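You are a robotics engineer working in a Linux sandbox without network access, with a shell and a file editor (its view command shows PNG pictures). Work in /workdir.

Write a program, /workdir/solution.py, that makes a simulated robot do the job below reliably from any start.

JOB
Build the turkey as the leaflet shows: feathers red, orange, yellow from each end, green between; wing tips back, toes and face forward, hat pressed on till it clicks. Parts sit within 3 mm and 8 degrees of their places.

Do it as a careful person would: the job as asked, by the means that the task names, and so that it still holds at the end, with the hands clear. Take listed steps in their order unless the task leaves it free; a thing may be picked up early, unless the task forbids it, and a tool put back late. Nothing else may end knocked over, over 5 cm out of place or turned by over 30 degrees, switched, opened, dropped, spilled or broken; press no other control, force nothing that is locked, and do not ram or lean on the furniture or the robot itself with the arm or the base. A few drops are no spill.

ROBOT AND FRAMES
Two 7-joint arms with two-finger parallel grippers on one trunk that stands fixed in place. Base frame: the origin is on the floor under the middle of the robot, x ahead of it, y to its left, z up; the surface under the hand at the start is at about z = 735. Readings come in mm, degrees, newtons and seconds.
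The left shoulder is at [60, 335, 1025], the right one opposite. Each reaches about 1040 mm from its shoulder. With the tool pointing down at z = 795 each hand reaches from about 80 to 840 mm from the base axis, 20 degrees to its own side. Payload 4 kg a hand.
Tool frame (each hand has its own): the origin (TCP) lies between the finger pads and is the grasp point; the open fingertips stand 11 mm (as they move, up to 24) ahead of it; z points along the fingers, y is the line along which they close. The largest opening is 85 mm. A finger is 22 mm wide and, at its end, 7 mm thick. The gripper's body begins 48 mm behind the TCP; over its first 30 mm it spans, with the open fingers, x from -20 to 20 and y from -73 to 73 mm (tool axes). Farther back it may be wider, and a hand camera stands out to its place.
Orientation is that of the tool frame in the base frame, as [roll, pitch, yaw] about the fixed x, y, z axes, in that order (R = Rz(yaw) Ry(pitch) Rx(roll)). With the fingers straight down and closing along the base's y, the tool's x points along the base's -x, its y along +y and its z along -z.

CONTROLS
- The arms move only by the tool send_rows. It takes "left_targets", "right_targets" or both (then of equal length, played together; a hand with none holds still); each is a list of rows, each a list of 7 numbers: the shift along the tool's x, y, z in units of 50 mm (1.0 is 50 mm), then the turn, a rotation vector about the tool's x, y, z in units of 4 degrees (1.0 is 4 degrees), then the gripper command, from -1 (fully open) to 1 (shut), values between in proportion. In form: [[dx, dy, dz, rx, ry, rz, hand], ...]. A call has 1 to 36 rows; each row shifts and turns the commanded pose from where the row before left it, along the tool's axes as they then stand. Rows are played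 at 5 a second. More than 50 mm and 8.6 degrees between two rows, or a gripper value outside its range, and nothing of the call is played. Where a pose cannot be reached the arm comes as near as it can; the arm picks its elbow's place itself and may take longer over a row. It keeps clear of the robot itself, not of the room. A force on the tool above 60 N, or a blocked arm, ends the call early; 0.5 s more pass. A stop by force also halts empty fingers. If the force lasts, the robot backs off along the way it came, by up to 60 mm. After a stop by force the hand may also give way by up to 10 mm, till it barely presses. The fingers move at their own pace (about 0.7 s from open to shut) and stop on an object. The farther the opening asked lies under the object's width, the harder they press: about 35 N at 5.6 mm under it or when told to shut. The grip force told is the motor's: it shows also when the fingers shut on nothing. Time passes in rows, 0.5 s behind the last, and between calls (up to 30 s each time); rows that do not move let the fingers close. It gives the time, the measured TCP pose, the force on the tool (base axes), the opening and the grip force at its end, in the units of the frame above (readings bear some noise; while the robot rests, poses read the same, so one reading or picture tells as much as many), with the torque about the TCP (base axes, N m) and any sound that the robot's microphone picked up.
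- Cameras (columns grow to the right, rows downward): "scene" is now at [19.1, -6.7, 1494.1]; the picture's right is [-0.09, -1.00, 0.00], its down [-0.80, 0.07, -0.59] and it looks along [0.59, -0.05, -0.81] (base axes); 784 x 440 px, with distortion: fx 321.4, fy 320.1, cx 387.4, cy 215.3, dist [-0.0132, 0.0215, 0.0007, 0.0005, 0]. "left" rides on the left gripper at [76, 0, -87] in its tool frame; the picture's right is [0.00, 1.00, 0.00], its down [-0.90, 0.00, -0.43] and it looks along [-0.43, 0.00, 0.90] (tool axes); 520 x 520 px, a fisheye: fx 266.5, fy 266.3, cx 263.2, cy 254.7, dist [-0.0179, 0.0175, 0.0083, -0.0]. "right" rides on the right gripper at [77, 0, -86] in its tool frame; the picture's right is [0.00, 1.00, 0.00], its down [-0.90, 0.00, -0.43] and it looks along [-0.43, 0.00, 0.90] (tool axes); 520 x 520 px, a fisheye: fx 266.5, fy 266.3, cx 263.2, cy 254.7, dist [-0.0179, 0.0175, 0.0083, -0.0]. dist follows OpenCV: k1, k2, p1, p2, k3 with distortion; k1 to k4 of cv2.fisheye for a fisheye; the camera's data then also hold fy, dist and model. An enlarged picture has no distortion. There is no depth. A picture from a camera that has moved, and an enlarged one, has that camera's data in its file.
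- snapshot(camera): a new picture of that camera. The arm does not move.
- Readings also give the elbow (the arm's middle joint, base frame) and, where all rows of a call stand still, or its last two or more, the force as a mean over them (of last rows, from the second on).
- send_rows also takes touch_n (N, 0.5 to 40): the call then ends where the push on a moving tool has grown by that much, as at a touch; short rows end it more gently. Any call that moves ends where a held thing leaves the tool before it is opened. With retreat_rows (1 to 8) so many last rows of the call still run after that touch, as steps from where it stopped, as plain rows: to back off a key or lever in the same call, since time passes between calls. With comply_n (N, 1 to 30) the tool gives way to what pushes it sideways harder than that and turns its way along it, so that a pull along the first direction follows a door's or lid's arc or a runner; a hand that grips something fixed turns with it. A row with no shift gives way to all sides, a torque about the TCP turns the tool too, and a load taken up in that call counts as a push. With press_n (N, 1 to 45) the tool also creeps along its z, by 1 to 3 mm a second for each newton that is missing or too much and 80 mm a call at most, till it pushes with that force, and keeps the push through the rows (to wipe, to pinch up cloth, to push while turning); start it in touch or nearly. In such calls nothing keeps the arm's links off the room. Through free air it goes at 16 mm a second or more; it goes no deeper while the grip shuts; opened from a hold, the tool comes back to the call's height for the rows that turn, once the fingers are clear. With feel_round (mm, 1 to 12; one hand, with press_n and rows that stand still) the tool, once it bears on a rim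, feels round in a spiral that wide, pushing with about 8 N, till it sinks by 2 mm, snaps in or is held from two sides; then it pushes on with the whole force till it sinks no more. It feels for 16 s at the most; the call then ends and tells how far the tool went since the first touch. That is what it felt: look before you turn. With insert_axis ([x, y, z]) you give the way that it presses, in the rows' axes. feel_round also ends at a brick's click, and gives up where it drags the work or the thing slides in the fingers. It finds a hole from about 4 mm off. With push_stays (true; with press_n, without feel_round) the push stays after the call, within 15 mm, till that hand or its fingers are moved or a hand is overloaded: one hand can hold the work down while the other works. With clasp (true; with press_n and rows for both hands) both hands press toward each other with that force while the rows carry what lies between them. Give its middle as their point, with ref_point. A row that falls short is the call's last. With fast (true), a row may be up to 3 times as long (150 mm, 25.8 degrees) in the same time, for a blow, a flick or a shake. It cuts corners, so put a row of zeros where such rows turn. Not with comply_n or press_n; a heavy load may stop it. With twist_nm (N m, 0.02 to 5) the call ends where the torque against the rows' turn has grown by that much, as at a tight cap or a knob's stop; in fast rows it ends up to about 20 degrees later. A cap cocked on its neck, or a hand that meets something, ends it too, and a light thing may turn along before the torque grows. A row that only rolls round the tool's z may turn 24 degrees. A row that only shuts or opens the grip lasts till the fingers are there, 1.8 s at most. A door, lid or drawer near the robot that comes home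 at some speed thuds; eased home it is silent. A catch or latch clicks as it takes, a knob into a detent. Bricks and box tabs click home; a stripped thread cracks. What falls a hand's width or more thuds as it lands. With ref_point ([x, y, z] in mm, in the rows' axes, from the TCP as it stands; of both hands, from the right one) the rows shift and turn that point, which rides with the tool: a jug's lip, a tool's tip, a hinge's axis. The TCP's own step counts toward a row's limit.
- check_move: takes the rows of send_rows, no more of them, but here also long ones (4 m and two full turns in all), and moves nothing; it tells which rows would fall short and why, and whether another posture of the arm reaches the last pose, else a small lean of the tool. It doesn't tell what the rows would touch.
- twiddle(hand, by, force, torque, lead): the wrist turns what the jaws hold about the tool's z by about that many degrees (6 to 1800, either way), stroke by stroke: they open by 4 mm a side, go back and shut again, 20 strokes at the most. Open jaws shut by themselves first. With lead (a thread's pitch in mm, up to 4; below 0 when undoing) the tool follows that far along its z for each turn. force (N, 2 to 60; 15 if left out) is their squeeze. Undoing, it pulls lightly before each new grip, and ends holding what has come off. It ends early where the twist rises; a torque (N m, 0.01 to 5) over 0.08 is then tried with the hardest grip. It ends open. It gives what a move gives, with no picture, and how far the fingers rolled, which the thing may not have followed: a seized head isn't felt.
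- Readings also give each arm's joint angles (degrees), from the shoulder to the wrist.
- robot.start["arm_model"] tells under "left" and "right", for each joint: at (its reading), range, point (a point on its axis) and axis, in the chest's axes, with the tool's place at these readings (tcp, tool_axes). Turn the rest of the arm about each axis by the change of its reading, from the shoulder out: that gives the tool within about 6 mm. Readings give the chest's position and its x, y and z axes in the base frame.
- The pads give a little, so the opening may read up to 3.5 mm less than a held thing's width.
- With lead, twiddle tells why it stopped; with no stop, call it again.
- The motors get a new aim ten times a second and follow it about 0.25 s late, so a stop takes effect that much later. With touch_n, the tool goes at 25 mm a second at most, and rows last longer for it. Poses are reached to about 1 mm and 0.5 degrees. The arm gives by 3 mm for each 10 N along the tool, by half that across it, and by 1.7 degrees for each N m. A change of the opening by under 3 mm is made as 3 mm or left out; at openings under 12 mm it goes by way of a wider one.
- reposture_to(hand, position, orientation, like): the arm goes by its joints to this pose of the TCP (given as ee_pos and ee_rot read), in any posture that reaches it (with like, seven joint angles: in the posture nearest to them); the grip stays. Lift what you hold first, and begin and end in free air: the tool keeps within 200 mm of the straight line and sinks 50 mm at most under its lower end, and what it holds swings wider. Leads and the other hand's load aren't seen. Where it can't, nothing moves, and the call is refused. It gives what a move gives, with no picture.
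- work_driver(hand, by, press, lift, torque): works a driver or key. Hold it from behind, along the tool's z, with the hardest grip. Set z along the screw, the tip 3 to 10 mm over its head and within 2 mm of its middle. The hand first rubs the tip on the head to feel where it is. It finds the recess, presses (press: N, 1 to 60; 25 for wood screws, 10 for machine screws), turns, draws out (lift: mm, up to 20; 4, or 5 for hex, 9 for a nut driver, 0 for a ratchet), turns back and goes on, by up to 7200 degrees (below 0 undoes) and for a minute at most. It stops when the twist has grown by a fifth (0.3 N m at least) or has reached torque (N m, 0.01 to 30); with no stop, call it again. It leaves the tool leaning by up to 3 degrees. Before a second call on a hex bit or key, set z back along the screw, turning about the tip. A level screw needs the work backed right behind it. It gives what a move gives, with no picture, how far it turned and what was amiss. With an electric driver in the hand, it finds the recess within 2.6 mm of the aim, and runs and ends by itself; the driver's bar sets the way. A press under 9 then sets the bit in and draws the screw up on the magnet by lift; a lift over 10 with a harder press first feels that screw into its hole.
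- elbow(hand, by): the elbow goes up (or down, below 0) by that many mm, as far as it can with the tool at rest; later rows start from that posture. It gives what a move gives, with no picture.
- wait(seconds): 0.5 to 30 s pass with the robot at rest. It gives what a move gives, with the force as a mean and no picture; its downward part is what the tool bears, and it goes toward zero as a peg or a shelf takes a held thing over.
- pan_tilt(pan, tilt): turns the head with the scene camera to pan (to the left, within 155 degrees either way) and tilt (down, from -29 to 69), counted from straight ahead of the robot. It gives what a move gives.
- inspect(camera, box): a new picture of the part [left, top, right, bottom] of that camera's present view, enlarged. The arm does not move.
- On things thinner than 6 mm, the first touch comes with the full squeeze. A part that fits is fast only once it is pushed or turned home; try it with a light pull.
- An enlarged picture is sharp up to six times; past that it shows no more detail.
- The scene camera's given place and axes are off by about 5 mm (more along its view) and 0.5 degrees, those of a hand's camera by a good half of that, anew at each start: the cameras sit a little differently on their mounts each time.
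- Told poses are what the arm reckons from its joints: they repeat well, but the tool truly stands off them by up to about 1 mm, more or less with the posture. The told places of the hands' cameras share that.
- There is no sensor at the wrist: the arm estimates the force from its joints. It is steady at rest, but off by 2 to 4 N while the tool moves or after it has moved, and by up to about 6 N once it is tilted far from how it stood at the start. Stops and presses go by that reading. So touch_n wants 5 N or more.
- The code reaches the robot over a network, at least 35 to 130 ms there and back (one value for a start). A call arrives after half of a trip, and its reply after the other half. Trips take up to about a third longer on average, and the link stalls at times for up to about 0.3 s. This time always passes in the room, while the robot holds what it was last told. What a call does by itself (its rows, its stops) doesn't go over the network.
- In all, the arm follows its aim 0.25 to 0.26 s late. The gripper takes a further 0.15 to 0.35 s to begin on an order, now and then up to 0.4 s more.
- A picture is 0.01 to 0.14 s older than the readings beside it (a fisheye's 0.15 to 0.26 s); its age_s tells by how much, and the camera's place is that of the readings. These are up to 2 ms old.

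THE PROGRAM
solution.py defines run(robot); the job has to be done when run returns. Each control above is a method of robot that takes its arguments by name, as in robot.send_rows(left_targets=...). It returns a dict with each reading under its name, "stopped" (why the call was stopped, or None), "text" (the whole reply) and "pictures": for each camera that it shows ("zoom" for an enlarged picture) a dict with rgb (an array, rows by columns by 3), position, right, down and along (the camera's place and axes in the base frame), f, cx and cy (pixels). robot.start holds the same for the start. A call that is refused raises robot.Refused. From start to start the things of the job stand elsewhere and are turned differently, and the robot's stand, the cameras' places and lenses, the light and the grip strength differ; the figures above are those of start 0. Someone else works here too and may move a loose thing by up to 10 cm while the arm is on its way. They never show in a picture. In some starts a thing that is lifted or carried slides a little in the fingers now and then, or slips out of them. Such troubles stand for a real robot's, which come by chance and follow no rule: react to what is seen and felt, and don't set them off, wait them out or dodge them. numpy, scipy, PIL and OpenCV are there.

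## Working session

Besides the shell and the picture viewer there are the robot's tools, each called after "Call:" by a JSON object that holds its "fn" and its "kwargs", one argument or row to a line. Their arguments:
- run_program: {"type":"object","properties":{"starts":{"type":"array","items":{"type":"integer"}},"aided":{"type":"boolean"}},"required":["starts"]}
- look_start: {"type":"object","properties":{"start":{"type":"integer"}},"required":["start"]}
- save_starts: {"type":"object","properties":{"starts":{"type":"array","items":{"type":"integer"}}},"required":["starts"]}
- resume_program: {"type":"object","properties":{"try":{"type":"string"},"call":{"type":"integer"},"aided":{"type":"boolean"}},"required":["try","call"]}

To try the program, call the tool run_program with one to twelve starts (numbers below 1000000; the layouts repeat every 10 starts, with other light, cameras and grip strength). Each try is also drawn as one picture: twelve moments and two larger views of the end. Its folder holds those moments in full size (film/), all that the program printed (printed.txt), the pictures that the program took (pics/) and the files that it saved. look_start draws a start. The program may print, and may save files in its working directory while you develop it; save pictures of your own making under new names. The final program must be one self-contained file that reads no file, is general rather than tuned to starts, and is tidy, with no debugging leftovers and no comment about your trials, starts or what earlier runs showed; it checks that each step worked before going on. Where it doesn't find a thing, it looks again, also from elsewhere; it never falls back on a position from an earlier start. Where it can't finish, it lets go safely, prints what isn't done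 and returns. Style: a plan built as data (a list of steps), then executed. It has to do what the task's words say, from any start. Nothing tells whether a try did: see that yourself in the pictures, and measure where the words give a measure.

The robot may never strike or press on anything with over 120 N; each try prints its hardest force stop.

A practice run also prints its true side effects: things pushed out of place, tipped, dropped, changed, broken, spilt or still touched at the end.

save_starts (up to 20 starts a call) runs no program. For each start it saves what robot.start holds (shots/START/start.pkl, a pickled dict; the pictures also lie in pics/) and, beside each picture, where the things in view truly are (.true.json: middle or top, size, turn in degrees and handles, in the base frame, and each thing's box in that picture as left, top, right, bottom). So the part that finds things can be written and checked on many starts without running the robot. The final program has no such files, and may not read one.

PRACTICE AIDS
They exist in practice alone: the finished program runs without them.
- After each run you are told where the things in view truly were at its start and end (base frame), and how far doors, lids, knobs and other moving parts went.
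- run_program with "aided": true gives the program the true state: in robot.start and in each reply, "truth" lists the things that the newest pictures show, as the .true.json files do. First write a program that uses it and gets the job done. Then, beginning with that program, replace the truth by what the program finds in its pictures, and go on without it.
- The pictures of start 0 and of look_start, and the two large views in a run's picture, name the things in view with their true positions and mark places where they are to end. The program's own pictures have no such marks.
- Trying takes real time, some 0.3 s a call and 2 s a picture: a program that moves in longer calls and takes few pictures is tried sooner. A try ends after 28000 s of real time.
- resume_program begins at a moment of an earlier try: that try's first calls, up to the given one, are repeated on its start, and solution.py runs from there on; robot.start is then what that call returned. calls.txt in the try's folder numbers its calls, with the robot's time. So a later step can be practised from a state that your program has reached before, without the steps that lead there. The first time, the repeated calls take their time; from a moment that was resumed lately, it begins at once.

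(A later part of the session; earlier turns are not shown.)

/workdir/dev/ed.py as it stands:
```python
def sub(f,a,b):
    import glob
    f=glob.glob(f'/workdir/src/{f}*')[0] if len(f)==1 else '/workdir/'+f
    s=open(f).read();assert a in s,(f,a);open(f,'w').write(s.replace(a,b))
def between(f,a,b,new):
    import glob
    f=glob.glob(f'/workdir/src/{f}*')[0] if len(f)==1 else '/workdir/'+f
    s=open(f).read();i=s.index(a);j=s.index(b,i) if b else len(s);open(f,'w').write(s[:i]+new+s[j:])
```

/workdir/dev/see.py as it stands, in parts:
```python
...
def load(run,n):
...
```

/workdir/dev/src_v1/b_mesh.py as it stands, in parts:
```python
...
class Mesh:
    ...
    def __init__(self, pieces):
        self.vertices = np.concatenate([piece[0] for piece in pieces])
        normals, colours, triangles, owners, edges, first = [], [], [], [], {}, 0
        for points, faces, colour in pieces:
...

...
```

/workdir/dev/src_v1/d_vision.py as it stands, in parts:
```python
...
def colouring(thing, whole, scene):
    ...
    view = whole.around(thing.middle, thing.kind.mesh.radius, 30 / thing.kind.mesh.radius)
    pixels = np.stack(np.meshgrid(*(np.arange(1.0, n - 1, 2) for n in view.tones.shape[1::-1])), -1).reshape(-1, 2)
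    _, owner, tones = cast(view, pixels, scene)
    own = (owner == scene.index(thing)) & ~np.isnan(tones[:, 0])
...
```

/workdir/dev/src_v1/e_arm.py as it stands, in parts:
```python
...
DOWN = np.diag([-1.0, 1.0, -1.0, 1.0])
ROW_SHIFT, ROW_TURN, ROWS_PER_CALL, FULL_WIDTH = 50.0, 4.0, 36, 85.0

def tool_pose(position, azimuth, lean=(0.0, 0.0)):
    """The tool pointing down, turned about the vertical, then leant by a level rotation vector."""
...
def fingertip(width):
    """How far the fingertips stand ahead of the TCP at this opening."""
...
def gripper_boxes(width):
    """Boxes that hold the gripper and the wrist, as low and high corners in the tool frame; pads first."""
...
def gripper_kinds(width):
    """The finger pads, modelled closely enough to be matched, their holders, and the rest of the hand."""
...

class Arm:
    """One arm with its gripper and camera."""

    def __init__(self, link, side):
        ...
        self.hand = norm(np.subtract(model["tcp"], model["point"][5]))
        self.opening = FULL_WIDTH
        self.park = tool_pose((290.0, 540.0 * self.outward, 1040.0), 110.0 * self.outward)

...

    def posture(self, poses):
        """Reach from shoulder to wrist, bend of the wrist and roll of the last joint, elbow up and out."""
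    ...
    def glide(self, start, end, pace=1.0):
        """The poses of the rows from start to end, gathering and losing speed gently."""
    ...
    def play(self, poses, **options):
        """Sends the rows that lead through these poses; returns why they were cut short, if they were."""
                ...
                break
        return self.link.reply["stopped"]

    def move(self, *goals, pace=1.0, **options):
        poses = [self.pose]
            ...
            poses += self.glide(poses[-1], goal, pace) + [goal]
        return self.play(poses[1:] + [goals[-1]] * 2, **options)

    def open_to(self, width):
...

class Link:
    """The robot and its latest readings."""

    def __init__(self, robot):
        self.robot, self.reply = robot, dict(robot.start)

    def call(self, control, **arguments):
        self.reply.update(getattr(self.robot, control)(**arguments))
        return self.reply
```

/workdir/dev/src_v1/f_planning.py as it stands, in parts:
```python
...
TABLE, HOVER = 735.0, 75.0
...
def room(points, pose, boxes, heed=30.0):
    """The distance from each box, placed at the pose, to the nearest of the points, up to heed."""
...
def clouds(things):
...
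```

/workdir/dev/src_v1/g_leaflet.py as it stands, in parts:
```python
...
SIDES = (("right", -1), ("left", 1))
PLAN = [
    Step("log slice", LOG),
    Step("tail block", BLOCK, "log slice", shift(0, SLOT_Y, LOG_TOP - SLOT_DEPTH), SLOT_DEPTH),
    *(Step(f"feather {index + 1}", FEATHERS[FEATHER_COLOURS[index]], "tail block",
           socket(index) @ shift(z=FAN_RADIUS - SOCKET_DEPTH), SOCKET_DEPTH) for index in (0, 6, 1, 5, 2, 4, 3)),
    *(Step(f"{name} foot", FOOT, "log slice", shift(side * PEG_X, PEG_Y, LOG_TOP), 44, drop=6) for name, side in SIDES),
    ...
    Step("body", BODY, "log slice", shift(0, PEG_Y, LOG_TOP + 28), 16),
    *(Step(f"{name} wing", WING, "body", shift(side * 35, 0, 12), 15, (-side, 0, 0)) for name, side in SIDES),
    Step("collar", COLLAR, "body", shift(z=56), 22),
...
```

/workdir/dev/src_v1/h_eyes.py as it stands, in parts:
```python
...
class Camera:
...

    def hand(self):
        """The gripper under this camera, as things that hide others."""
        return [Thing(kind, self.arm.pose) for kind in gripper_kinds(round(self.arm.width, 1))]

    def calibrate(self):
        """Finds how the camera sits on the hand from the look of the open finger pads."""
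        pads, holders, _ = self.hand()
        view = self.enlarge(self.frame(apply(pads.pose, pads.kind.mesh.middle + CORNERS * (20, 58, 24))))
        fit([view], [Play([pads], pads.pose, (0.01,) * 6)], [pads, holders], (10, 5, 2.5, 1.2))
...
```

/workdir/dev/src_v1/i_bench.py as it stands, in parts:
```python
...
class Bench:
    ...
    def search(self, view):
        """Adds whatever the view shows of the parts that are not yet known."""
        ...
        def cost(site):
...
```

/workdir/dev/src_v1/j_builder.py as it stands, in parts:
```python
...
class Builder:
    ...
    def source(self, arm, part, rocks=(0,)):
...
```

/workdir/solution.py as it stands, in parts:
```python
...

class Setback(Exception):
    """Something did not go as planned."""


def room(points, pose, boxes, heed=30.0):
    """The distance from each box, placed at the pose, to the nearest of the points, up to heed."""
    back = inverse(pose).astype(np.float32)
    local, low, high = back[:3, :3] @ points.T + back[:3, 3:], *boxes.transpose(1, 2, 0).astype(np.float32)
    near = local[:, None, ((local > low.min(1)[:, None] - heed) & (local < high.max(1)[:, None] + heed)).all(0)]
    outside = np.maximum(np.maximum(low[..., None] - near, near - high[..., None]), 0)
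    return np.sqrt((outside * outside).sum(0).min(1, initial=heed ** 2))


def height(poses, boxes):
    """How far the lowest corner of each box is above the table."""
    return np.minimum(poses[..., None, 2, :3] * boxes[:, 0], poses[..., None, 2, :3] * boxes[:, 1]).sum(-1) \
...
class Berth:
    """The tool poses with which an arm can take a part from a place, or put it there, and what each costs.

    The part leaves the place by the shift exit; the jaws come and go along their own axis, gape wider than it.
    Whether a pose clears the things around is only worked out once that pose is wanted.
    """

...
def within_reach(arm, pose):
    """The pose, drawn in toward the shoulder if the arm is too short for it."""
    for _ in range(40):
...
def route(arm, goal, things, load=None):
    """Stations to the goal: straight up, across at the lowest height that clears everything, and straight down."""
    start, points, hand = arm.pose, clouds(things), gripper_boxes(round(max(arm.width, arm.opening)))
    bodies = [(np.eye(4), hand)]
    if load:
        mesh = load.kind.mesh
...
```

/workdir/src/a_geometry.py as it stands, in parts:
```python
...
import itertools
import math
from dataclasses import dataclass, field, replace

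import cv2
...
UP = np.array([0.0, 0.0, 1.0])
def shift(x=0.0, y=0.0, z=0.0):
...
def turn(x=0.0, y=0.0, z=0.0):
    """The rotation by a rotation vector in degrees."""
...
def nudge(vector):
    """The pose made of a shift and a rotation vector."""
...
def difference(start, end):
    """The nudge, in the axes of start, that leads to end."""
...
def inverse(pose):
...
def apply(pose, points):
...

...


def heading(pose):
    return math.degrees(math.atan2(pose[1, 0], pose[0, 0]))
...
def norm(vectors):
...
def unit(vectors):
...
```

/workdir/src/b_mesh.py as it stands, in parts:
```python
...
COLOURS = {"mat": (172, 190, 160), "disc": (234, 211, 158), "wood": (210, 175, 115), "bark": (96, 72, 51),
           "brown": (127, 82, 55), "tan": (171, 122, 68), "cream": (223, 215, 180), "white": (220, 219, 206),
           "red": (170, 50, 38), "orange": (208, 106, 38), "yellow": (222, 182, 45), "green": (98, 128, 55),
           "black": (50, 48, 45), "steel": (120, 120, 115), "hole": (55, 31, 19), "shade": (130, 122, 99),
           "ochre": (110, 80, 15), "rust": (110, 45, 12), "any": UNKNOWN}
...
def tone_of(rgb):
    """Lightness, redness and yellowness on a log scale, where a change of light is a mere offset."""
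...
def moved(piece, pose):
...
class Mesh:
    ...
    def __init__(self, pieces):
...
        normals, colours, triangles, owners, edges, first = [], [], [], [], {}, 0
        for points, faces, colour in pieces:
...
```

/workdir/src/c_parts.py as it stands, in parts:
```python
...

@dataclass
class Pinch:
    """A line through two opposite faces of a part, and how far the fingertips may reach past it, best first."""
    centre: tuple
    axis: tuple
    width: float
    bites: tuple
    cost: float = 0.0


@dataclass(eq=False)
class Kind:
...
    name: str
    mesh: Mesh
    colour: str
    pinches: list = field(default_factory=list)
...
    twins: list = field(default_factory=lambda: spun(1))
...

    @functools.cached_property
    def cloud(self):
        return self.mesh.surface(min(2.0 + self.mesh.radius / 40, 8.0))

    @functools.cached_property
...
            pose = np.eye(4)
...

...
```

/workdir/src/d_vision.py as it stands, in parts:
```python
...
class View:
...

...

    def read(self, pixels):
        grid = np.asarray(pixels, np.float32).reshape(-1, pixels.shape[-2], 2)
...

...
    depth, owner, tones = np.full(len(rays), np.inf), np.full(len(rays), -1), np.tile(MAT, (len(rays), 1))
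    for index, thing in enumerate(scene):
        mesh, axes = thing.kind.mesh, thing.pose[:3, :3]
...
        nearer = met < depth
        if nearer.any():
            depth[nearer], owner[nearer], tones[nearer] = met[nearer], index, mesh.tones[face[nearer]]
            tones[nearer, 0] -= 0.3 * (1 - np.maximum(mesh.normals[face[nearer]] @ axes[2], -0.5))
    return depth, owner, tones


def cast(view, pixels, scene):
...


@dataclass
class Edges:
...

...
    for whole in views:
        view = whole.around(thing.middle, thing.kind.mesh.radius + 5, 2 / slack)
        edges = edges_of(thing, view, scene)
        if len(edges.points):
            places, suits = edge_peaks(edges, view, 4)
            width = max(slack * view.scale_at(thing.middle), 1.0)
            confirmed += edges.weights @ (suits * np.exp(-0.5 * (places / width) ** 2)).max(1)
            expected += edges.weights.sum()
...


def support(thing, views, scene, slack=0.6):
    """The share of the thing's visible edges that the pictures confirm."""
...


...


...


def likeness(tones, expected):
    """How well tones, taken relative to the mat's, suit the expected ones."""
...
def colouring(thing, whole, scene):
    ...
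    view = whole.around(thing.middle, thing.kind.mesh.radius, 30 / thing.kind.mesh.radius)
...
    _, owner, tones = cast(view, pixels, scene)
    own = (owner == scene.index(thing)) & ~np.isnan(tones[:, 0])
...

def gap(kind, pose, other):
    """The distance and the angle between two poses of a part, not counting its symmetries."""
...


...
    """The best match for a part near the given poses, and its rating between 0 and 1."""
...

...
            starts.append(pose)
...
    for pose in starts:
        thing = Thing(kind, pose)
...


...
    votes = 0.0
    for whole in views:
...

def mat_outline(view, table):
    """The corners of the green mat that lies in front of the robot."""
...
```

View /workdir/dev/m.png

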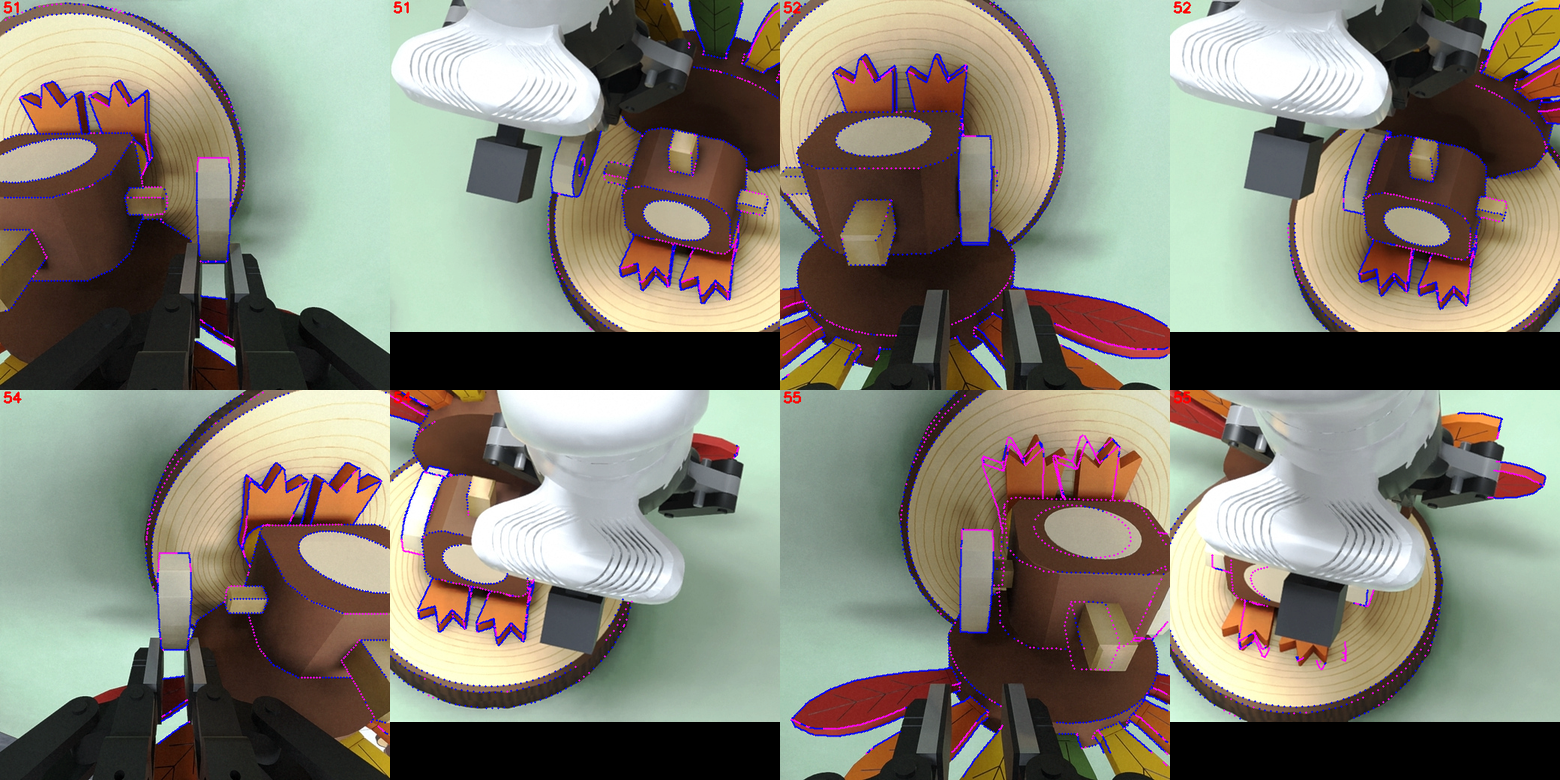

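```bash
cd /workdir && cp -r src dev/src_v1
PYTHONPATH=dev python - <<'E'
from ed import *
sub('a','''def heading(pose):''','''def tilt(pose):
    return math.degrees(math.acos(np.clip(pose[2, 2], -1, 1)))


def heading(pose):''')
sub('b','''        self.vertices = np.concatenate([piece[0] for piece in pieces])
''','''        self.pieces, self.vertices = pieces, np.concatenate([piece[0] for piece in pieces])
''')
between('c','@dataclass\nclass Pinch',None,'''@dataclass
class Pinch:
    """A line through two opposite faces of a part, and how far the fingertips may reach past it, best first."""
    centre: tuple
    axis: tuple
    width: float
    bites: tuple
    cost: float = 0.0


@dataclass(eq=False)
class Kind:
    """A sort of thing. Its pinches serve to build it in, its spares only to get it up when it lies otherwise."""
    name: str
    mesh: Mesh
    colour: str
    pinches: list = field(default_factory=list)
    spares: list = field(default_factory=list)
    twins: list = field(default_factory=lambda: spun(1))
    has_face: bool = False

    @functools.cached_property
    def cloud(self):
        return self.mesh.surface(min(2.0 + self.mesh.radius / 40, 8.0))

    @functools.cached_property
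    def rests(self):
        """The ways in which it can lie on a table, each with the tilt that would topple it; upright first."""
        centre, found, rests = self.cloud.mean(0), [], []
        for plane in np.unique(ConvexHull(self.mesh.vertices).equations.round(4), axis=0):
            pose = np.eye(4)
            pose[:3, :3] = Rotation.align_vectors([-UP], [plane[:3]])[0].as_matrix()
            foot = apply(pose, self.mesh.vertices[self.mesh.vertices @ plane[:3] + plane[3] > -0.1] - centre)
            margin = cv2.pointPolygonTest(cv2.convexHull(foot[:, :2].astype(np.float32)), (0, 0), True)
            found.append((pose, math.degrees(math.atan2(margin, -foot[0, 2]))))
        for pose, firmness in sorted(found, key=lambda rest: (tilt(rest[0]) > 1, -rest[1])):
            if firmness > 0 and all((other @ twin)[2] @ pose[2] < 0.95 for other, _ in rests for twin in self.twins):
                rests.append((pose, firmness))
        return rests

    def nearest(self, pose, like):
        """Of the poses that look the same as this one, the one that is turned most like another."""
        poses = pose @ np.array(self.twins)
        return poses[(poses[:, :3, :3] * like[:3, :3]).sum((1, 2)).argmax()]


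X, Y, Z = np.eye(3)
LOG = Kind("log slice", Mesh(log_pieces()), "disc", [Pinch((0, PEG_Y, 50), X, 42, (16,))])
BLOCK = Kind("tail block", Mesh(block_pieces()), "brown", [Pinch((0, 0, 84), Y, 24, (18,))],
             [Pinch((0, 0, 7), X, 56, (10, 6)), Pinch((0, 0, 24), Y, 24, (16,)), Pinch((32, 0, 52), Y, 24, (16,))],
             spun(2))
FEATHERS = {colour: Kind(f"{colour} feather", Mesh(feather_pieces(colour)), colour,
                         [Pinch((0, 0, 68), Y, 6, (14, 8)), Pinch((0, 0, 76), Y, 6, (12, 7), 0.7)],
                         [Pinch((0, 0, 8), X, 12, (1.5, 0)), Pinch((0, 0, 64), X, 27.8, (1.5, 0), 1),
                          Pinch((0, 0, 12), Y, 6, (6,)), Pinch((0, 0, 42), Y, 6, (8,))], spun(2))
            for colour in ("red", "orange", "yellow", "green")}
FOOT = Kind("foot", Mesh(foot_pieces()), "orange",
            [Pinch((0, 2, 5), X, 22, (2.5, 1)), Pinch((0, -12.2, 5), Y, 46.4, (2.5, 1), 2)],
            [Pinch((0, -22, 5), Z, 10, (6,)), Pinch((0, -27, 5), X, 27.8, (2.5, 1))], spun(1, flip=10))
BEAD = Kind("bead", Mesh(bead_pieces()), "yellow", [Pinch((0, 0, 9), X, 22.1, (5, 2, 0))],
            [Pinch((0, 0, 12), X, 22.1, (1,)), Pinch((0, 0, 9), Z, 18, (5,))], spun(24, flip=18))
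BODY = Kind("body", Mesh(body_pieces()), "brown",
            [Pinch((0, 0, 67), X, 12, (9, 5)), Pinch((0, 0, 67), Y, 12, (9, 5), 0.5),
             Pinch((0, 0, 40), Y, 36, (14,))],
            [Pinch((0, 0, 13), X, 58, (10, 5)), Pinch((0, 0, 20), Y, 36, (14,))], has_face=True)
WING = Kind("wing", Mesh(wing_pieces()), "cream",
            [Pinch((0, 8, 18), X, 12, (10,)), Pinch((0, 33.5, 15.5), X, 12, (0,))],
            [Pinch((0, 11.8, 13), Y, 53.6, (4, 1, -2)), Pinch((0, 4, 16.5), Z, 33, (4, 2))])
COLLAR = Kind("collar", Mesh(collar_pieces()), "white",
              [Pinch((0, 0, 4), apply(turn(z=angle), X), 43.3, (2, 1)) for angle in (15, 45, 75)],
              [Pinch((16, 0, 4), Z, 8, (4,)), Pinch((11, 11, 4), Z, 8, (4,))], spun(4, flip=8))
HEAD = Kind("head", Mesh(head_pieces()), "tan", [Pinch((0, 0, 34), X, 38, (10, 6))],
            [Pinch((0, 0, 10), X, 26, (8, 4)), Pinch((0, 0, 13), Y, 26, (8, 4))], has_face=True)
HAT = Kind("hat", Mesh(hat_pieces()), "black", [Pinch((0, 0, 8), X, 26, (3, 1))],
           [Pinch((0, 0, 2), X, 40, (6, 3)), Pinch((0, 0, 17), X, 25.5, (4, 0))], spun(24))
RACK = Kind("rack", Mesh(rack_pieces()), "wood")
FULL_RACK = Kind("rack", Mesh(full_rack_pieces()), "wood")
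LEAFLET = Kind("leaflet", Mesh(leaflet_pieces()), "white")


@dataclass(eq=False)
class Thing:
    kind: Kind
    pose: np.ndarray

    @property
    def middle(self):
        return apply(self.pose, self.kind.mesh.middle)

    @property
    def cloud(self):
        return apply(self.pose, self.kind.cloud)

    @property
    def upright(self):
        return min(tilt(self.pose @ twin) for twin in self.kind.twins) < 3


def joined(things):
    """The things as one, with the pose of the first."""
    first = things[0]
    pieces = [moved(piece, inverse(first.pose) @ thing.pose) for thing in things for piece in thing.kind.mesh.pieces]
    return Thing(Kind(first.kind.name, Mesh(pieces), first.kind.colour), first.pose)


''')
between('d','def cast(','@dataclass\nclass Edges','''def trace(eye, rays, scene):
    """What should show along these rays: its depth, which thing of the scene it is, and its tone."""
    depth, owner, tones = np.full(len(rays), np.inf), np.full(len(rays), -1), np.tile(MAT, (len(rays), 1))
    for index, thing in enumerate(scene):
        mesh, axes = thing.kind.mesh, thing.pose[:3, :3]
        met, face = mesh.depths((eye - thing.pose[:3, 3]) @ axes, rays @ axes)
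        nearer = met < depth
        if nearer.any():
            depth[nearer], owner[nearer], tones[nearer] = met[nearer], index, mesh.tones[face[nearer]]
            tones[nearer, 0] -= 0.3 * (1 - np.maximum(mesh.normals[face[nearer]] @ axes[2], -0.5))
    return depth, owner, tones


def cast(view, pixels, scene):
    return trace(view.eye, view.rays(pixels), scene)


''')
sub('d','''    def read(self, pixels):''','''    def grid(self, stride=1):
        return np.stack(np.meshgrid(*(np.arange(0.0, n, stride) for n in self.tones.shape[1::-1])), -1)

    def read(self, pixels):''')
between('d','def support(','def likeness','''def evidence(thing, views, scene, slack=0.6):
    """How many mm of the thing's edges the pictures confirm, and how many they should show."""
    confirmed = expected = 0.0
    for whole in views:
        view = whole.around(thing.middle, thing.kind.mesh.radius + 5, 2 / slack)
        edges = edges_of(thing, view, scene)
        if len(edges.points):
            places, suits = edge_peaks(edges, view, 4)
            width = max(slack * view.scale_at(thing.middle), 1.0)
            confirmed += edges.weights @ (suits * np.exp(-0.5 * (places / width) ** 2)).max(1)
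            expected += edges.weights.sum()
    return confirmed, expected


def support(thing, views, scene, slack=0.6):
    """The share of the thing's visible edges that the pictures confirm."""
    confirmed, expected = evidence(thing, views, scene, slack)
    return confirmed / (expected + 8)


def steady(views):
    return [replace(view, spread=(0.01,) * 6) for view in views]


def refit(thing, views, scene, frame, spread):
    """Fits a thing anew from starts all round its pose; moves it, and says so, if one turns out clearly better."""
    first, kick = thing.pose, 1.2 * np.diag(spread)[np.array(spread) > 2]
    results = [(support(thing, views, scene) + 0.05, first)]
    for start in np.r_[np.zeros((1, 6)), kick, -kick]:
        thing.pose = frame @ nudge(start) @ inverse(frame) @ first
        fit(steady(views), [Play([thing], frame @ nudge(start), spread)], scene, (6, 3, 1.2))
        results.append((support(thing, views, scene), thing.pose))
    thing.pose = max(results, key=lambda result: result[0])[1]
    return thing.pose is not first


''')
sub('d','''    pixels = np.stack(np.meshgrid(*(np.arange(1.0, n - 1, 2) for n in view.tones.shape[1::-1])), -1).reshape(-1, 2)
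    _, owner''','''    pixels = view.grid(2).reshape(-1, 2)
    _, owner''')
between('d','def gap(','def mat_outline','''def gap(kind, pose, other):
    """The distance and the angle between two poses of a part, not counting its symmetries."""
    step = difference(pose, kind.nearest(other, pose))
    return norm(step[:3]), norm(step[3:])


def recognise(kind, views, poses, scene, reach, tries=4, may_lean=False):
    """The best match for a part near the given poses, and its rating between 0 and 1."""
    def rated(thing):
        things = scene + [thing]
        return support(thing, views, things, 0.8) * colouring(thing, views[0], things) ** 0.5, thing

    starts, results, views = [], [], steady(views)
    for pose in proposals(kind, views[0], poses, scene, reach):
        if len(starts) < tries and all(max(gap(kind, pose, other)) > 25 for other in starts):
            starts.append(pose)
    reaches = min(kind.mesh.radius / 5, 12.0), 3.0, 1.5
    for pose in starts:
        thing = Thing(kind, pose)
        fit(views, [Play([thing], shift(*thing.middle), (5, 5, 0.1, 0.1, 0.1, 10))], scene + [thing], reaches)
        results.append(rated(thing))
        if may_lean:
            thing = Thing(kind, thing.pose)
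            fit(views, [Play([thing], shift(*thing.middle), (6, 6, 6, 12, 12, 12))], scene + [thing], (10, 6, 3, 1.5))
            results.append((rated(thing)[0] - 0.04, thing))
    return max(results, key=lambda result: result[0])


def faces_away(thing, views, scene):
    """Whether the pale marks of a thing's face show where its back should be, or not where they should."""
    turned = [Thing(item.kind, item.pose @ turn(z=180)) if item is thing else item for item in scene]
    votes = 0.0
    for whole in views:
        view = whole.around(thing.middle, thing.kind.mesh.radius, 1.5)
        pixels = view.grid().reshape(-1, 2)
        (_, owner, tones), (_, other_owner, other_tones) = (cast(view, pixels, things) for things in (scene, turned))
        own = (owner == scene.index(thing)) & (owner == other_owner)
        misfit, change = (view.tones.reshape(-1, 3) - tones)[own, 1], (other_tones - tones)[own, 1]
        if (abs(change) < 0.02).any():
            misfit -= np.median(misfit[abs(change) < 0.02])
            votes += change @ (misfit - 0.5 * change - 0.15 * abs(change))
    return votes > 0.2


def sightings(kind, view, scene, table, allowed, most, on_things=False):
    """Spots where the picture has a blot of the part's colour that no known thing explains, best first."""
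    middle = view.at_height(np.array(view.tones.shape[1::-1]) / 2, table)
    small = view.around(middle, 1e4, 7 / min(kind.mesh.radius, 30))
    radius, pixels = kind.mesh.radius * small.scale_at(middle), small.grid()
    depth, _, expected = (column.reshape(*pixels.shape[:2], -1) for column in cast(small, pixels.reshape(-1, 2), scene))
    ground = np.where(np.isfinite(depth), small.eye + small.rays(pixels) * np.minimum(depth, 1e4),
                      small.at_height(pixels, table))
    clear = cv2.dilate(np.isfinite(depth).astype(np.uint8), None) == 0
    open_ground = clear & allowed(ground)
    if not open_ground.any():
        return []
    mat = overall = np.median(small.tones[open_ground], 0)
    for _ in range(2):
        bare = (bareness(small.tones - mat) * open_ground)[..., None]
        sums = cv2.GaussianBlur(np.dstack([small.tones * bare, bare]), (0, 0), 14)
        mat = (sums[..., :3] + 0.01 * overall) / (sums[..., 3:] + 0.01)
    strange = (1 - bareness(small.tones - mat)) * allowed(ground)
    explained = cv2.dilate(np.nan_to_num(likeness(small.tones - mat, expected - MAT), nan=1.0), None)
    strange *= np.where(clear, 1.0, on_things * (1 - explained) ** 3 * (ground[..., 2] < table + 150))
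    colour = strange * likeness(small.tones - mat, tone_of(COLOURS[kind.colour]) - MAT - (0.1, 0, 0))
    heat = cv2.GaussianBlur(colour, (0, 0), 0.4 * radius) - cv2.GaussianBlur(colour, (0, 0), radius)
    peaks = (heat == cv2.dilate(heat, np.ones((int(radius) | 1,) * 2))) & (heat > 0.01)
    return ground[peaks][np.argsort(-heat[peaks])[:most]]


''')
E
python - <<'E'
exec(open('/workdir/dev/see.py').read().split("if __name__")[0])
for k in [LOG,BLOCK,FEATHERS['red'],FOOT,BEAD,BODY,WING,COLLAR,HEAD,HAT]:
    print(k.name,[(np.round(-p[2,:3],1).tolist(),round(f)) for p,f in k.rests])
for n in (47,48,49,61,62,63,64,65,66,67,68,69):
    views,scene,marked,ex=load('015_start2',n);t=marked[0]
    a=[faces_away(t,[v],scene) for v in views];t.pose=t.pose@turn(z=180);b=[faces_away(t,[v],scene) for v in views]
    print(n,t.kind.name,a,b)
E
```

```text
log slice [([-0.0, -0.0, -1.0], 81), ([0.0, 0.4, 0.9], 15), ([-0.0, -0.6, 0.8], 13), ([-0.4, -0.9, -0.0], 5), ([0.4, 0.9, -0.0], 5), ([-0.1, -1.0, 0.0], 5), ([0.1, 1.0, 0.0], 5), ([-0.7, -0.7, -0.0], 5), ([0.7, 0.7, -0.0], 5), ([0.3, -1.0, -0.0], 5), ([-0.3, 1.0, -0.0], 5), ([-0.9, -0.4, -0.0], 5), ([0.9, 0.4, -0.0], 4), ([0.6, -0.8, -0.0], 4), ([-0.6, 0.8, -0.0], 4), ([-1.0, -0.1, 0.0], 4), ([1.0, 0.1, 0.0], 4), ([0.8, -0.6, -0.0], 4), ([-0.8, 0.6, -0.0], 4), ([-1.0, 0.3, -0.0], 4), ([1.0, -0.3, -0.0], 4), ([-0.4, -0.4, 0.8], 1), ([0.4, -0.4, 0.8], 1)]
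tail block [([-0.0, -0.0, -1.0], 12), ([-0.0, -1.0, -0.0], 77), ([-0.8, -0.0, -0.6], 11), ([-0.0, -0.0, 1.0], 7), ([0.4, -0.0, 0.9], 6), ([0.7, -0.0, 0.7], 4), ([1.0, -0.0, 0.2], 4)]
red feather [([-0.0, -0.0, -1.0], 3), ([-0.0, -1.0, -0.0], 77), ([1.0, -0.0, -0.1], 13)]
foot [([0.0, 0.0, -1.0], 67), ([-1.0, 0.1, -0.0], 21), ([-0.4, -0.9, -0.0], 12), ([0.0, 1.0, -0.0], 12)]
bead [([-0.0, -0.0, -1.0], 43), ([0.1, 1.0, -0.0], 8), ([-0.1, -0.8, 0.6], 1)]
body [([-0.0, -0.0, -1.0], 30), ([0.0, 1.0, -0.0], 55), ([-0.0, -1.0, -0.0], 42), ([0.8, -0.0, -0.6], 16), ([-0.8, -0.0, -0.6], 16), ([0.8, -0.0, 0.7], 7), ([-0.8, -0.0, 0.7], 7), ([0.0, -0.0, 1.0], 6), ([1.0, -0.0, -0.0], 3), ([-1.0, -0.0, -0.0], 3)]
wing [([-0.0, -0.0, -1.0], 21), ([1.0, 0.0, 0.0], 69), ([-1.0, 0.0, 0.0], 69), ([0.0, 0.2, 1.0], 20), ([-0.0, -1.0, -0.0], 12), ([-0.0, -0.8, -0.6], 7), ([-0.0, -0.8, 0.6], 4)]
collar [([-0.0, 0.0, -1.0], 80), ([0.7, -0.7, -0.0], 10), ([1.0, 0.3, -0.0], 10)]
head [([-0.0, -0.0, -1.0], 23), ([0.0, 1.0, -0.0], 52), ([1.0, -0.0, -0.2], 17), ([-1.0, -0.0, -0.2], 17), ([0.5, -0.9, -0.1], 13), ([-0.5, -0.9, -0.1], 13), ([-0.0, -0.9, -0.3], 10), ([-0.0, -0.9, 0.5], 8), ([0.0, -0.0, 1.0], 1)]
hat [([-0.0, -0.0, -1.0], 64), ([0.0, -0.0, 1.0], 32), ([-0.9, -0.4, 0.3], 7)]
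47 body [np.False_] [np.True_]
48 body [np.False_, np.False_] [np.True_, np.True_]
49 body [np.False_, np.False_] [np.True_, np.True_]
61 head [np.False_] [np.True_]
62 head [np.False_, np.False_] [np.True_, np.False_]
63 head [np.False_, np.False_] [np.True_, np.False_]
64 head [np.False_, np.False_] [np.True_, np.False_]
65 head [np.True_] [np.False_]
66 head [np.False_] [np.True_]
67 head [np.True_] [np.False_]
68 head [np.True_, np.True_] [np.False_, np.False_]
69 head [np.True_, np.True_] [np.False_, np.False_]
```

```bash
cd /workdir && python - <<'E'
exec(open('/workdir/dev/lib.py').read())
built={'log slice':Thing(LOG,shift(z=TABLE))}
for s in PLAN[1:14]: built[s.name]=Thing(s.kind,built[s.host].pose@s.seat)
print(list(built)[-1])
pts=clouds(built.values());st=PLAN[15];seat=built['body'].pose@st.seat;print(st.name)
for flip in (0,180):
  for y,z in ((33.5,15.5),(35,15.5),(34.5,13),(33,13)):
    row=[]
    for ang in (-5,0,5,10,15):
        best=None
        jaws=shift(0,y,z);jaws[:3,:3]=np.c_[np.cross(X,-Z),X,-Z]
        tool=seat@jaws@turn(y=ang)@turn(z=flip)@shift(0,0,-fingertip(12))
        r=np.min([room(pts,shift(d)@tool,gripper_boxes(12),12) for d in (0,4,9,17,29)]+[room(pts,tool@shift(z=-b),gripper_boxes(18),12) for b in (0,10,22,36,54,75)],0)
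        row.append(f'{ang}: {r[:4].min():.1f}/{r[4:12].min():.1f}/{r[12:].min():.1f}')
    print(flip,tool[1,0].round(1),y,z,row)
E
grep -A6 "== left foot" runs/015_start2/log.txt | cut -c1-170; sed -n 1,12p runs/015_start2/calls.txt | cut -c1-200; grep -n "left the" runs/014_start0/log.txt | cut -c1-300
```

```text
body
left wing
0 1.0 33.5 15.5 ['-5: 4.3/0.0/0.0', '0: 4.5/4.5/0.0', '5: 2.2/6.2/0.0', '10: 0.0/4.5/2.1', '15: 0.0/0.0/6.5']
0 1.0 35 15.5 ['-5: 2.8/0.0/0.0', '0: 6.0/3.0/0.0', '5: 3.6/6.4/0.0', '10: 1.2/5.0/1.8', '15: 0.0/1.3/6.1']
0 1.0 34.5 13 ['-5: 3.0/0.0/0.0', '0: 5.5/3.5/0.0', '5: 2.9/5.7/0.0', '10: 0.3/4.1/0.0', '15: 0.0/0.0/3.8']
0 1.0 33 13 ['-5: 4.1/0.0/0.0', '0: 4.0/4.1/0.0', '5: 1.4/5.7/0.0', '10: 0.0/3.5/0.0', '15: 0.0/0.0/4.2']
180 -1.0 33.5 15.5 ['-5: 4.3/0.0/0.0', '0: 4.5/4.5/0.0', '5: 2.2/6.2/0.4', '10: 0.0/4.5/3.0', '15: 0.0/0.0/6.3']
180 -1.0 35 15.5 ['-5: 2.8/0.0/0.0', '0: 6.0/3.0/0.0', '5: 3.6/6.4/0.3', '10: 1.2/5.0/2.8', '15: 0.0/1.3/6.1']
180 -1.0 34.5 13 ['-5: 3.0/0.0/0.0', '0: 5.5/3.5/0.0', '5: 2.9/5.7/0.0', '10: 0.3/4.1/1.4', '15: 0.0/0.0/4.4']
180 -1.0 33 13 ['-5: 4.1/0.0/0.0', '0: 4.0/4.1/0.0', '5: 1.4/5.7/0.0', '10: 0.0/3.5/1.7', '15: 0.0/0.0/4.9']
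== left foot call 197 t=406 real=350
 carry foot (670,-246,735 h62) -> left foot right c=0.9 w=22.0 (670,-246,761 az152 ln5) (406,-59,789 az-22 ln5) real=350
  locate v36 True foot (666,-249,735 h62) moved [-4.2 -3.3 -0. ] 0deg s=0.79
  close at [-0.   0.1  1.   0.1  0.   0.1] F=[-0.4 -1.   0.8]
  measure v37 part [-0.3 -0.1  0.2 -0.3 -1.2 -0. ] s=0.56/0.57 log [-0.6  0.5  0.1  0.2] s=0.88/0.88
  push short=-2.7 F=[ 0.6 -0.4 -0.7] w=22.1 off=[-0.7  0.3  2.8 -0.3  0.2 -0.4]
  measure v38 part [ 1.1 -0.2 -2.4 -0.1 -0.7  0.1] s=0.65/0.51 log [ 0.1  0.5 -0.   0.2] s=0.83/0.85
1 3.4 s reposture_to
2 6.5 s reposture_to
3 7.6 s pan_tilt
4 7.7 s snapshot
5 8.1 s inspect
6 8.2 s inspect
7 8.2 s inspect
8 8.3 s inspect
9 18.6 s send_rows
10 18.7 s inspect
11 22.5 s send_rows
12 26.3 s send_rows
21:    call 49 send_rows stopped=stopped in row 5 (left hand): the held thing left the tool; the commanded pose is now the measured one []
22:EXC Setback('the left arm was stopped: stopped in row 5 (left hand): the held thing left the tool; the commanded pose is now the measured one') ['run:1616', 'run:1550', 'do:1532', 'bring:1508', 'carry:1485', 'travel:1295', 'go:1301']
```

```bash
cd /workdir && PYTHONPATH=dev python - <<'E'
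from ed import *
sub('c','''    cost: float = 0.0


@dataclass(eq=False)
class Kind''','''    cost: float = 0.0
    angles: tuple = tuple(range(0, 360, 5))
    offsets: tuple = (0, -7, 7)


@dataclass(eq=False)
class Kind''')
sub('c','''Pinch((0, 33.5, 15.5), X, 12, (0,))],''','''Pinch((0, 35.5, 17), X, 12, (0,), angles=(7,), offsets=(0,))],''')
sub('e','''        self.opening = FULL_WIDTH
''','''        self.opening, self.load = FULL_WIDTH, None
''')
sub('e','''    def posture(self, poses):''','''    @property
    def parked(self):
        return norm(difference(self.pose, self.park)) < 20

    @property
    def gripper(self):
        """The gripper, as things that hide others or are in their way."""
        return [Thing(kind, self.pose) for kind in gripper_kinds(round(2 * max(self.width, 0)) / 2)]

    def posture(self, poses):''')
sub('e','''class Arm:
''','''@dataclass
class Load:
    """A part in the jaws: its pose in the tool frame, the width held, and by what angle it may sit askew."""
    part: Thing
    grip: np.ndarray
    width: float
    skew: float


class Arm:
''')
sub('e','''                break
        return self.link.reply["stopped"]
''','''                break
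        if self.load:
            self.load.part.pose = self.pose @ self.load.grip
            if self.width < self.load.width - 4 or "left the tool" in (self.link.reply["stopped"] or ""):
                part, self.load = self.load.part, None
                raise Lost(part, "slipped out of the fingers")
        return self.link.reply["stopped"]
''')
sub('e','''        return self.play(poses[1:] + [goals[-1]] * 2, **options)
''','''        stopped = self.play(poses[1:] + [goals[-1]] * 2, **options)
        if norm(difference(self.pose, goals[-1])) > (2.5 if stopped else 5):
            raise Setback(f"the {self.side} arm " + ("was stopped" if stopped else "fell short"))
''')
between('e','class Link:',None,'''class Link:
    """The robot, its latest readings, and the number of clicks that it has heard."""

    def __init__(self, robot):
        self.robot, self.reply, self.clicks = robot, dict(robot.start), 0

    def call(self, control, **arguments):
        try:
            self.reply.update(getattr(self.robot, control)(**arguments))
        except self.robot.Refused as reason:
            raise Setback(f"{control} was refused: {reason}") from reason
        self.clicks += bool(re.search(r"heard:.*(snap|click)", self.reply["text"]))
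        return self.reply


''')
sub('e','''def tool_pose(''','''class Setback(Exception):
    """Something did not go as planned."""


class Lost(Setback):
    """A part is no longer where it was thought to be."""

    def __init__(self, part, what):
        super().__init__(f"the {part.kind.name} {what}")
        self.part = part


def tool_pose(''')
sub('a','import math\n','import math\nimport re\n')
sub('h','''    def hand(self):
        """The gripper under this camera, as things that hide others."""
        return [Thing(kind, self.arm.pose) for kind in gripper_kinds(round(self.arm.width, 1))]

''','')
sub('h','''        pads, holders, _ = self.hand()
''','''        pads, holders, _ = (Thing(kind, self.arm.pose) for kind in gripper_kinds(self.arm.width))
''')
sub('h','''        return confirmed


def hue_of''','''        return confirmed

    def vantages(self, focus, points, things, elevation, distance):
        """Tool poses from which this hand's camera sees many of the points, each with its bearing; best first."""
        arm, around, found = self.arm, clouds(things), []
        hand = gripper_boxes(FULL_WIDTH)
        for bearing, roll in itertools.product(range(0, 360, 20), range(0, 360, 30)):
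            outward = apply(turn(z=bearing) @ turn(y=-elevation), X)
            tool = turn(z=bearing) @ turn(y=min(max(70 - elevation, 0), 45)) @ turn(z=roll) @ DOWN
            eye = focus + distance * outward
            tool = shift(*eye - apply(tool, self.mount[:3, 3])) @ tool
            sight = -outward @ tool[:3, :3]
            if sight @ self.mount[:3, 2] < 0.88 or sight[0] < -0.4 or arm.slack(tool) < 3:
                continue
            if min(room(around, tool, hand).min(), height(tool, hand).min()) > 25:
                seen = trace(eye, unit(points - eye), things)[0] > norm(points - eye) - 1
                found.append((seen.mean() - 0.2 * math.exp(-arm.slack(tool) / 15), bearing, tool))
        return [vantage[1:] for vantage in sorted(found, key=lambda vantage: -vantage[0])]


def hue_of''')
between('g','@dataclass(eq=False)\nclass Step','SIDES =','''@dataclass(eq=False)
class Step:
    """A part goes to its seat on the host, the last depth mm of the way along the direction push.

    It is let go drop mm early and then settles by the nudge sag; at the point tap it can be pushed with a fingertip.
    """
    name: str
    kind: Kind
    host: str = None
    seat: np.ndarray = None
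    depth: float = 0.0
    push: tuple = (0, 0, -1)
    drop: float = 0.0
    sag: tuple = (0,) * 6
    tap: tuple = None
    clicks: bool = False


''')
sub('g','''15, (-side, 0, 0)) for name, side in SIDES),''','''15, (-side, 0, 0),
           sag=(0, -1.9, 0, -6, 0, 0), tap=(6 * side, 3, 19)) for name, side in SIDES),''')
s=open('src/g_leaflet.py').read().rstrip()+'\n\n\n';open('src/g_leaflet.py','w').write(s)
E
cat > src/f_planning.py <<'E'
# ----------------------------------------------------------------------------- choosing grips and routes

TABLE, HOVER = 735.0, 75.0
PICK_GAPE, RELEASE_GAPE = 14.0, 6.0
LEAST_ROOM = np.array([0.9] * 4 + [1.5] * 8 + [3.0] * 6)


def room(points, pose, boxes, heed=30.0):
    """The distance from each box, placed at the pose, to the nearest of the points, up to heed."""
    back = inverse(pose).astype(np.float32)
    local, low, high = back[:3, :3] @ points.T + back[:3, 3:], *boxes.transpose(1, 2, 0).astype(np.float32)
    near = local[:, None, ((local > low.min(1)[:, None] - heed) & (local < high.max(1)[:, None] + heed)).all(0)]
    outside = np.maximum(np.maximum(low[..., None] - near, near - high[..., None]), 0)
    return np.sqrt((outside * outside).sum(0).min(1, initial=heed ** 2))


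def height(poses, boxes):
    """How far the lowest corner of each box is above the table."""
    return np.minimum(poses[..., None, 2, :3] * boxes[:, 0], poses[..., None, 2, :3] * boxes[:, 1]).sum(-1) \
        + poses[..., None, 2, 3] - TABLE


def clouds(things):
    return np.concatenate([thing.cloud for thing in things] + [np.zeros((0, 3))]).astype(np.float32)


@dataclass
class Holds:
    """Ways to hold a part: the tool's pose in the part's frame, the jaws' width, and a cost."""
    tools: np.ndarray
    widths: np.ndarray
    costs: np.ndarray


@functools.cache
def holds_of(kind, with_spares=False):
    found = []
    for pinch in kind.pinches + [replace(spare, cost=spare.cost + 1.5) for spare in kind.spares if with_spares]:
        ahead = X if pinch.axis[2] else -Z
        jaws = shift(*pinch.centre)
        jaws[:3, :3] = np.c_[np.cross(pinch.axis, ahead), pinch.axis, ahead]
        for angle, flip, offset, (rank, bite) in itertools.product(pinch.angles, (0, 180), pinch.offsets,
                                                                   enumerate(pinch.bites)):
            tool = jaws @ turn(y=angle) @ turn(z=flip) @ shift(offset, 0, bite - fingertip(pinch.width))
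            if room(kind.cloud, tool, gripper_boxes(pinch.width + 1), 1).min() > 0.2:
                found.append((tool, pinch.width, pinch.cost + 0.6 * rank + 0.3 * abs(offset)))
    return Holds(*(np.array(column) for column in zip(*found)))


class Place:
    """Where a part lies or is to lie, among other things.

    The part comes and goes by the shift way_out; the jaws come and go along their own axis, gape wider than it.
    """

    def __init__(self, kind, pose, way_out, gape, things):
        self.kind, self.pose, self.way_out, self.gape = kind, pose, way_out, gape
        self.around = clouds(thing for thing in things if norm(thing.middle - pose[:3, 3]) < 300 + thing.kind.mesh.radius)
        self.all = np.r_[self.around, clouds([Thing(kind, pose)])]

    def slack(self, arm, tools):
        return np.min([arm.slack(poses) for poses in (tools, shift(*self.way_out) @ tools, tools @ shift(z=-HOVER))], 0)

    def spare(self, tool, width, least):
        """The room round each box of the gripper, as a multiple of what it needs; stops at one under least."""
        stations = [(self.all, tool @ shift(z=-back), min(width + self.gape, FULL_WIDTH))
                    for back in (0, 10, 22, 36, 54, HOVER)]
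        stations += [(self.around, shift(*self.way_out * share) @ tool, width) for share in (0, 0.15, 0.3, 0.6, 1)]
        spare = np.full(len(LEAST_ROOM), np.inf)
        for points, pose, opening in stations:
            spare = np.minimum(spare, room(points, pose, gripper_boxes(opening), 16) / LEAST_ROOM)
            if spare.min() < least:
                break
        return spare

    def admits(self, arm, tool, width, least):
        return (self.slack(arm, tool) > -2 and (height(tool, gripper_boxes(width)) > least * LEAST_ROOM).all()
                and self.spare(tool, width, least).min() >= least)


@dataclass
class Grasp:
    """An arm's tool at a pose where it has the part, at grip in the tool's frame, between its jaws."""
    arm: Arm
    tool: np.ndarray
    grip: np.ndarray
    width: float
    cost: float


class Berth:
    """The tool poses with which an arm can take a part from a place, or put it there, and what each costs.

    With rocks, the jaws may come askew by these angles and straighten the part as they shut.
    Whether a pose clears the things around is only worked out once that pose is wanted.
    """

    def __init__(self, arm, place, holds, front=(0, 0, 0), rocks=(0,)):
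        self.arm, self.place, self.holds = arm, place, holds
        rockings = np.array([shift(z=12) @ turn(rock) @ shift(z=-12) for rock in rocks])
        tools = place.pose @ np.array(place.kind.twins)[:, None] @ holds.tools[:, None, None] @ rockings
        self.tools = tools.reshape(len(tools), -1, 4, 4)
        self.costs = np.full(self.tools.shape[:2], np.inf)
        self.checked = np.zeros(self.costs.shape, bool)
        leans = np.degrees(np.arccos(np.clip(-self.tools[..., 2, 2], -1, 1)))
        for width in set(holds.widths):
            index = np.nonzero((leans < 65) & (holds.widths == width)[:, None])
            tools = self.tools[index]
            slack = place.slack(arm, tools)
            fits = (slack > 0) & (height(tools, gripper_boxes(width)) > 1.4 * LEAST_ROOM).all(1)
            costs = (leans[index] / 35) ** 2 + 2 * np.exp(-slack.clip(0) / 8) + 4 * np.maximum(-tools[:, :3, 0] @ front, 0)
            self.costs[index] = np.where(fits, costs + abs(np.array(rocks))[index[1] % len(rocks)] / 2, np.inf)

    def settled(self, hold):
        """Whether the cheapest pose of this hold has been checked; if not, it is checked now."""
        option = self.costs[hold].argmin()
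        if self.checked[hold, option]:
            return True
        spare = self.place.spare(self.tools[hold, option], self.holds.widths[hold], 1)
        self.checked[hold, option] = True
        self.costs[hold, option] += np.inf if spare.min() < 1 else (np.maximum(1 - spare / 4, 0) ** 2).sum()
        return False

    def grasp(self, hold):
        holds, option = self.holds, self.costs[hold].argmin()
        return Grasp(self.arm, self.tools[hold, option], inverse(holds.tools[hold]), holds.widths[hold],
                     holds.costs[hold] / 2 + self.costs[hold, option])


def cheapest_holds(berths, limit):
    """The holds that suit all the berths at a cost under the limit, cheapest first, and no two alike."""
    holds = berths[0].holds
    totals = holds.costs + sum(berth.costs.min(1) for berth in berths)
    while totals.min() < limit:
        hold = totals.argmin()
        if all(berth.settled(hold) for berth in berths):
            yield hold
            unlike = abs(holds.tools - holds.tools[hold])
            totals[(unlike[:, :3, 3].max(1) < 9) & (unlike[:, :3, :3].max((1, 2)) < 0.2)] = np.inf
        else:
            totals[hold] = holds.costs[hold] + sum(berth.costs[hold].min() for berth in berths)


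def best_carry(source, target, limit):
    """The two grasps of the cheapest carry from one berth to another, or None."""
    hold = next(cheapest_holds((target, source), limit), None)
    return None if hold is None else [source.grasp(hold), target.grasp(hold)]


def cost_of(grasps):
    return sum(grasp.cost for grasp in grasps)


def hands_clear(give, take, relative):
    """Whether the taker can come in, and the giver go, with the taker's tool at that pose to the giver's."""
    for (still, moving), pose in (((give, take), relative), ((take, give), inverse(relative))):
        points = clouds(Thing(kind, np.eye(4)) for kind in gripper_kinds(still.width))
        boxes = gripper_boxes(min(moving.width + PICK_GAPE, FULL_WIDTH))
        if any(room(points, pose @ shift(z=-back), boxes, 6).min() < 5 for back in (0, 15, 35, HOVER)):
            return False
    return True


def meeting(give, take, relative, spot, things):
    """Poses for both tools, as low over the spot as may be, with each arm on its own side; or None."""
    frame, points = shift(*relative[:3, 3] / 2), clouds(things)
    up, across = -unit(Z + relative[:3, 2]), unit(Z - relative[:3, 2])
    frame[:3, :3] = np.c_[across, np.cross(up, across), up]
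    turns = np.array([turn(z=yaw - 90 * give.arm.outward) @ turn(x, y)
                      for yaw in range(-60, 61, 15) for x in range(-45, 46, 15) for y in (-20, 0, 20)])
    for level in range(850, 1010, 30):
        givers = shift(*spot, level) @ turns @ inverse(frame)
        pairs = (give, givers), (take, givers @ relative)
        slack = np.min([grasp.arm.slack(tools @ shift(z=-back)) for grasp, tools in pairs for back in (0, HOVER)], 0)
        slack = np.minimum(slack, 100 * np.min([-tools[:, 2, 2] - 0.3 for _, tools in pairs], 0))
        for best in np.argsort(-slack)[:6]:
            hands = [(tools[best], gripper_boxes(FULL_WIDTH)) for _, tools in pairs]
            if slack[best] > 6 and all(min(room(points, *hand).min(), height(*hand).min()) > 28 for hand in hands):
                return [replace(grasp, tool=tools[best], cost=0.0) for grasp, tools in pairs]
    return None


def best_handover(source, target, spot, things):
    """The four grasps that take a part from one arm's berth to the other's by way of a meeting in the air, or None."""
    gives, takes = ([berth.grasp(hold) for hold in itertools.islice(cheapest_holds([berth], 9), count)]
                    for berth, count in ((source, 40), (target, 10)))
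    for give, take in sorted(itertools.product(gives, takes), key=cost_of):
        for twin in source.place.kind.twins[::math.ceil(len(source.place.kind.twins) / 8)]:
            relative = give.grip @ twin @ inverse(take.grip)
            if -0.6 < relative[2, 2] < 0.4 and hands_clear(give, take, relative):
                if in_the_air := meeting(give, take, relative, spot, things):
                    return [give, *in_the_air, take]
    return None


def within_reach(arm, pose):
    """The pose, drawn in toward the shoulder if the arm is too short for it."""
    for _ in range(40):
        if arm.posture(pose)[0] < 712:
            break
        pose = shift(*5 * unit((arm.shoulder - pose[:3, 3])[:2])) @ pose
    return pose


def route(arm, goal, things):
    """Stations to the goal: straight up, across at the lowest height that clears everything, and straight down.

    Where something overhangs, the tool leaves or arrives along its own axis.
    """
    start, points = arm.pose, clouds(things)
    bodies = [(np.eye(4), gripper_boxes(round(max(arm.width, arm.opening))))]
    if arm.load:
        mesh = arm.load.part.kind.mesh
        bodies.append((arm.load.grip, np.array([[mesh.middle - mesh.size / 2, mesh.middle + mesh.size / 2]])))

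    def space(pose):
        return min(min(room(points, pose @ offset, boxes).min(), height(pose @ offset, boxes).min())
                   for offset, boxes in bodies)

    def free(first, last, pace, least=None):
        if least is None:
            least = min(space(first), space(last))
            least = min(0.6 * least, least - 0.3, 8.0)
        poses = [first] + arm.glide(first, last, pace)
        return arm.slack(np.array(poses)).min() > leeway and all(space(pose) >= least for pose in poses)

    leeway = min(arm.slack(start), arm.slack(goal), 0) - 3
    if norm(difference(start, goal)) < 40 and free(start, goal, 0.2):
        return [goal]
    for out, back in itertools.product((0, 60), repeat=2):
        first, last = start @ shift(z=-out), goal @ shift(z=-back)
        for level in np.arange(min(first[2, 3], last[2, 3]), 1120, 20):
            up, over = (within_reach(arm, shift(z=max(level - pose[2, 3], 0)) @ pose) for pose in (first, last))
            if free(up, over, 0.6, 18) and free(first, up, 0.3) and free(over, last, 0.3):
                stations = [start, first, up, over, last, goal]
                return [b for a, b in zip(stations, stations[1:]) if norm(difference(a, b)) > 1 or b is goal]
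    raise Setback(f"there is no free way for the {arm.side} arm")


E
```

```text
(no output)
```

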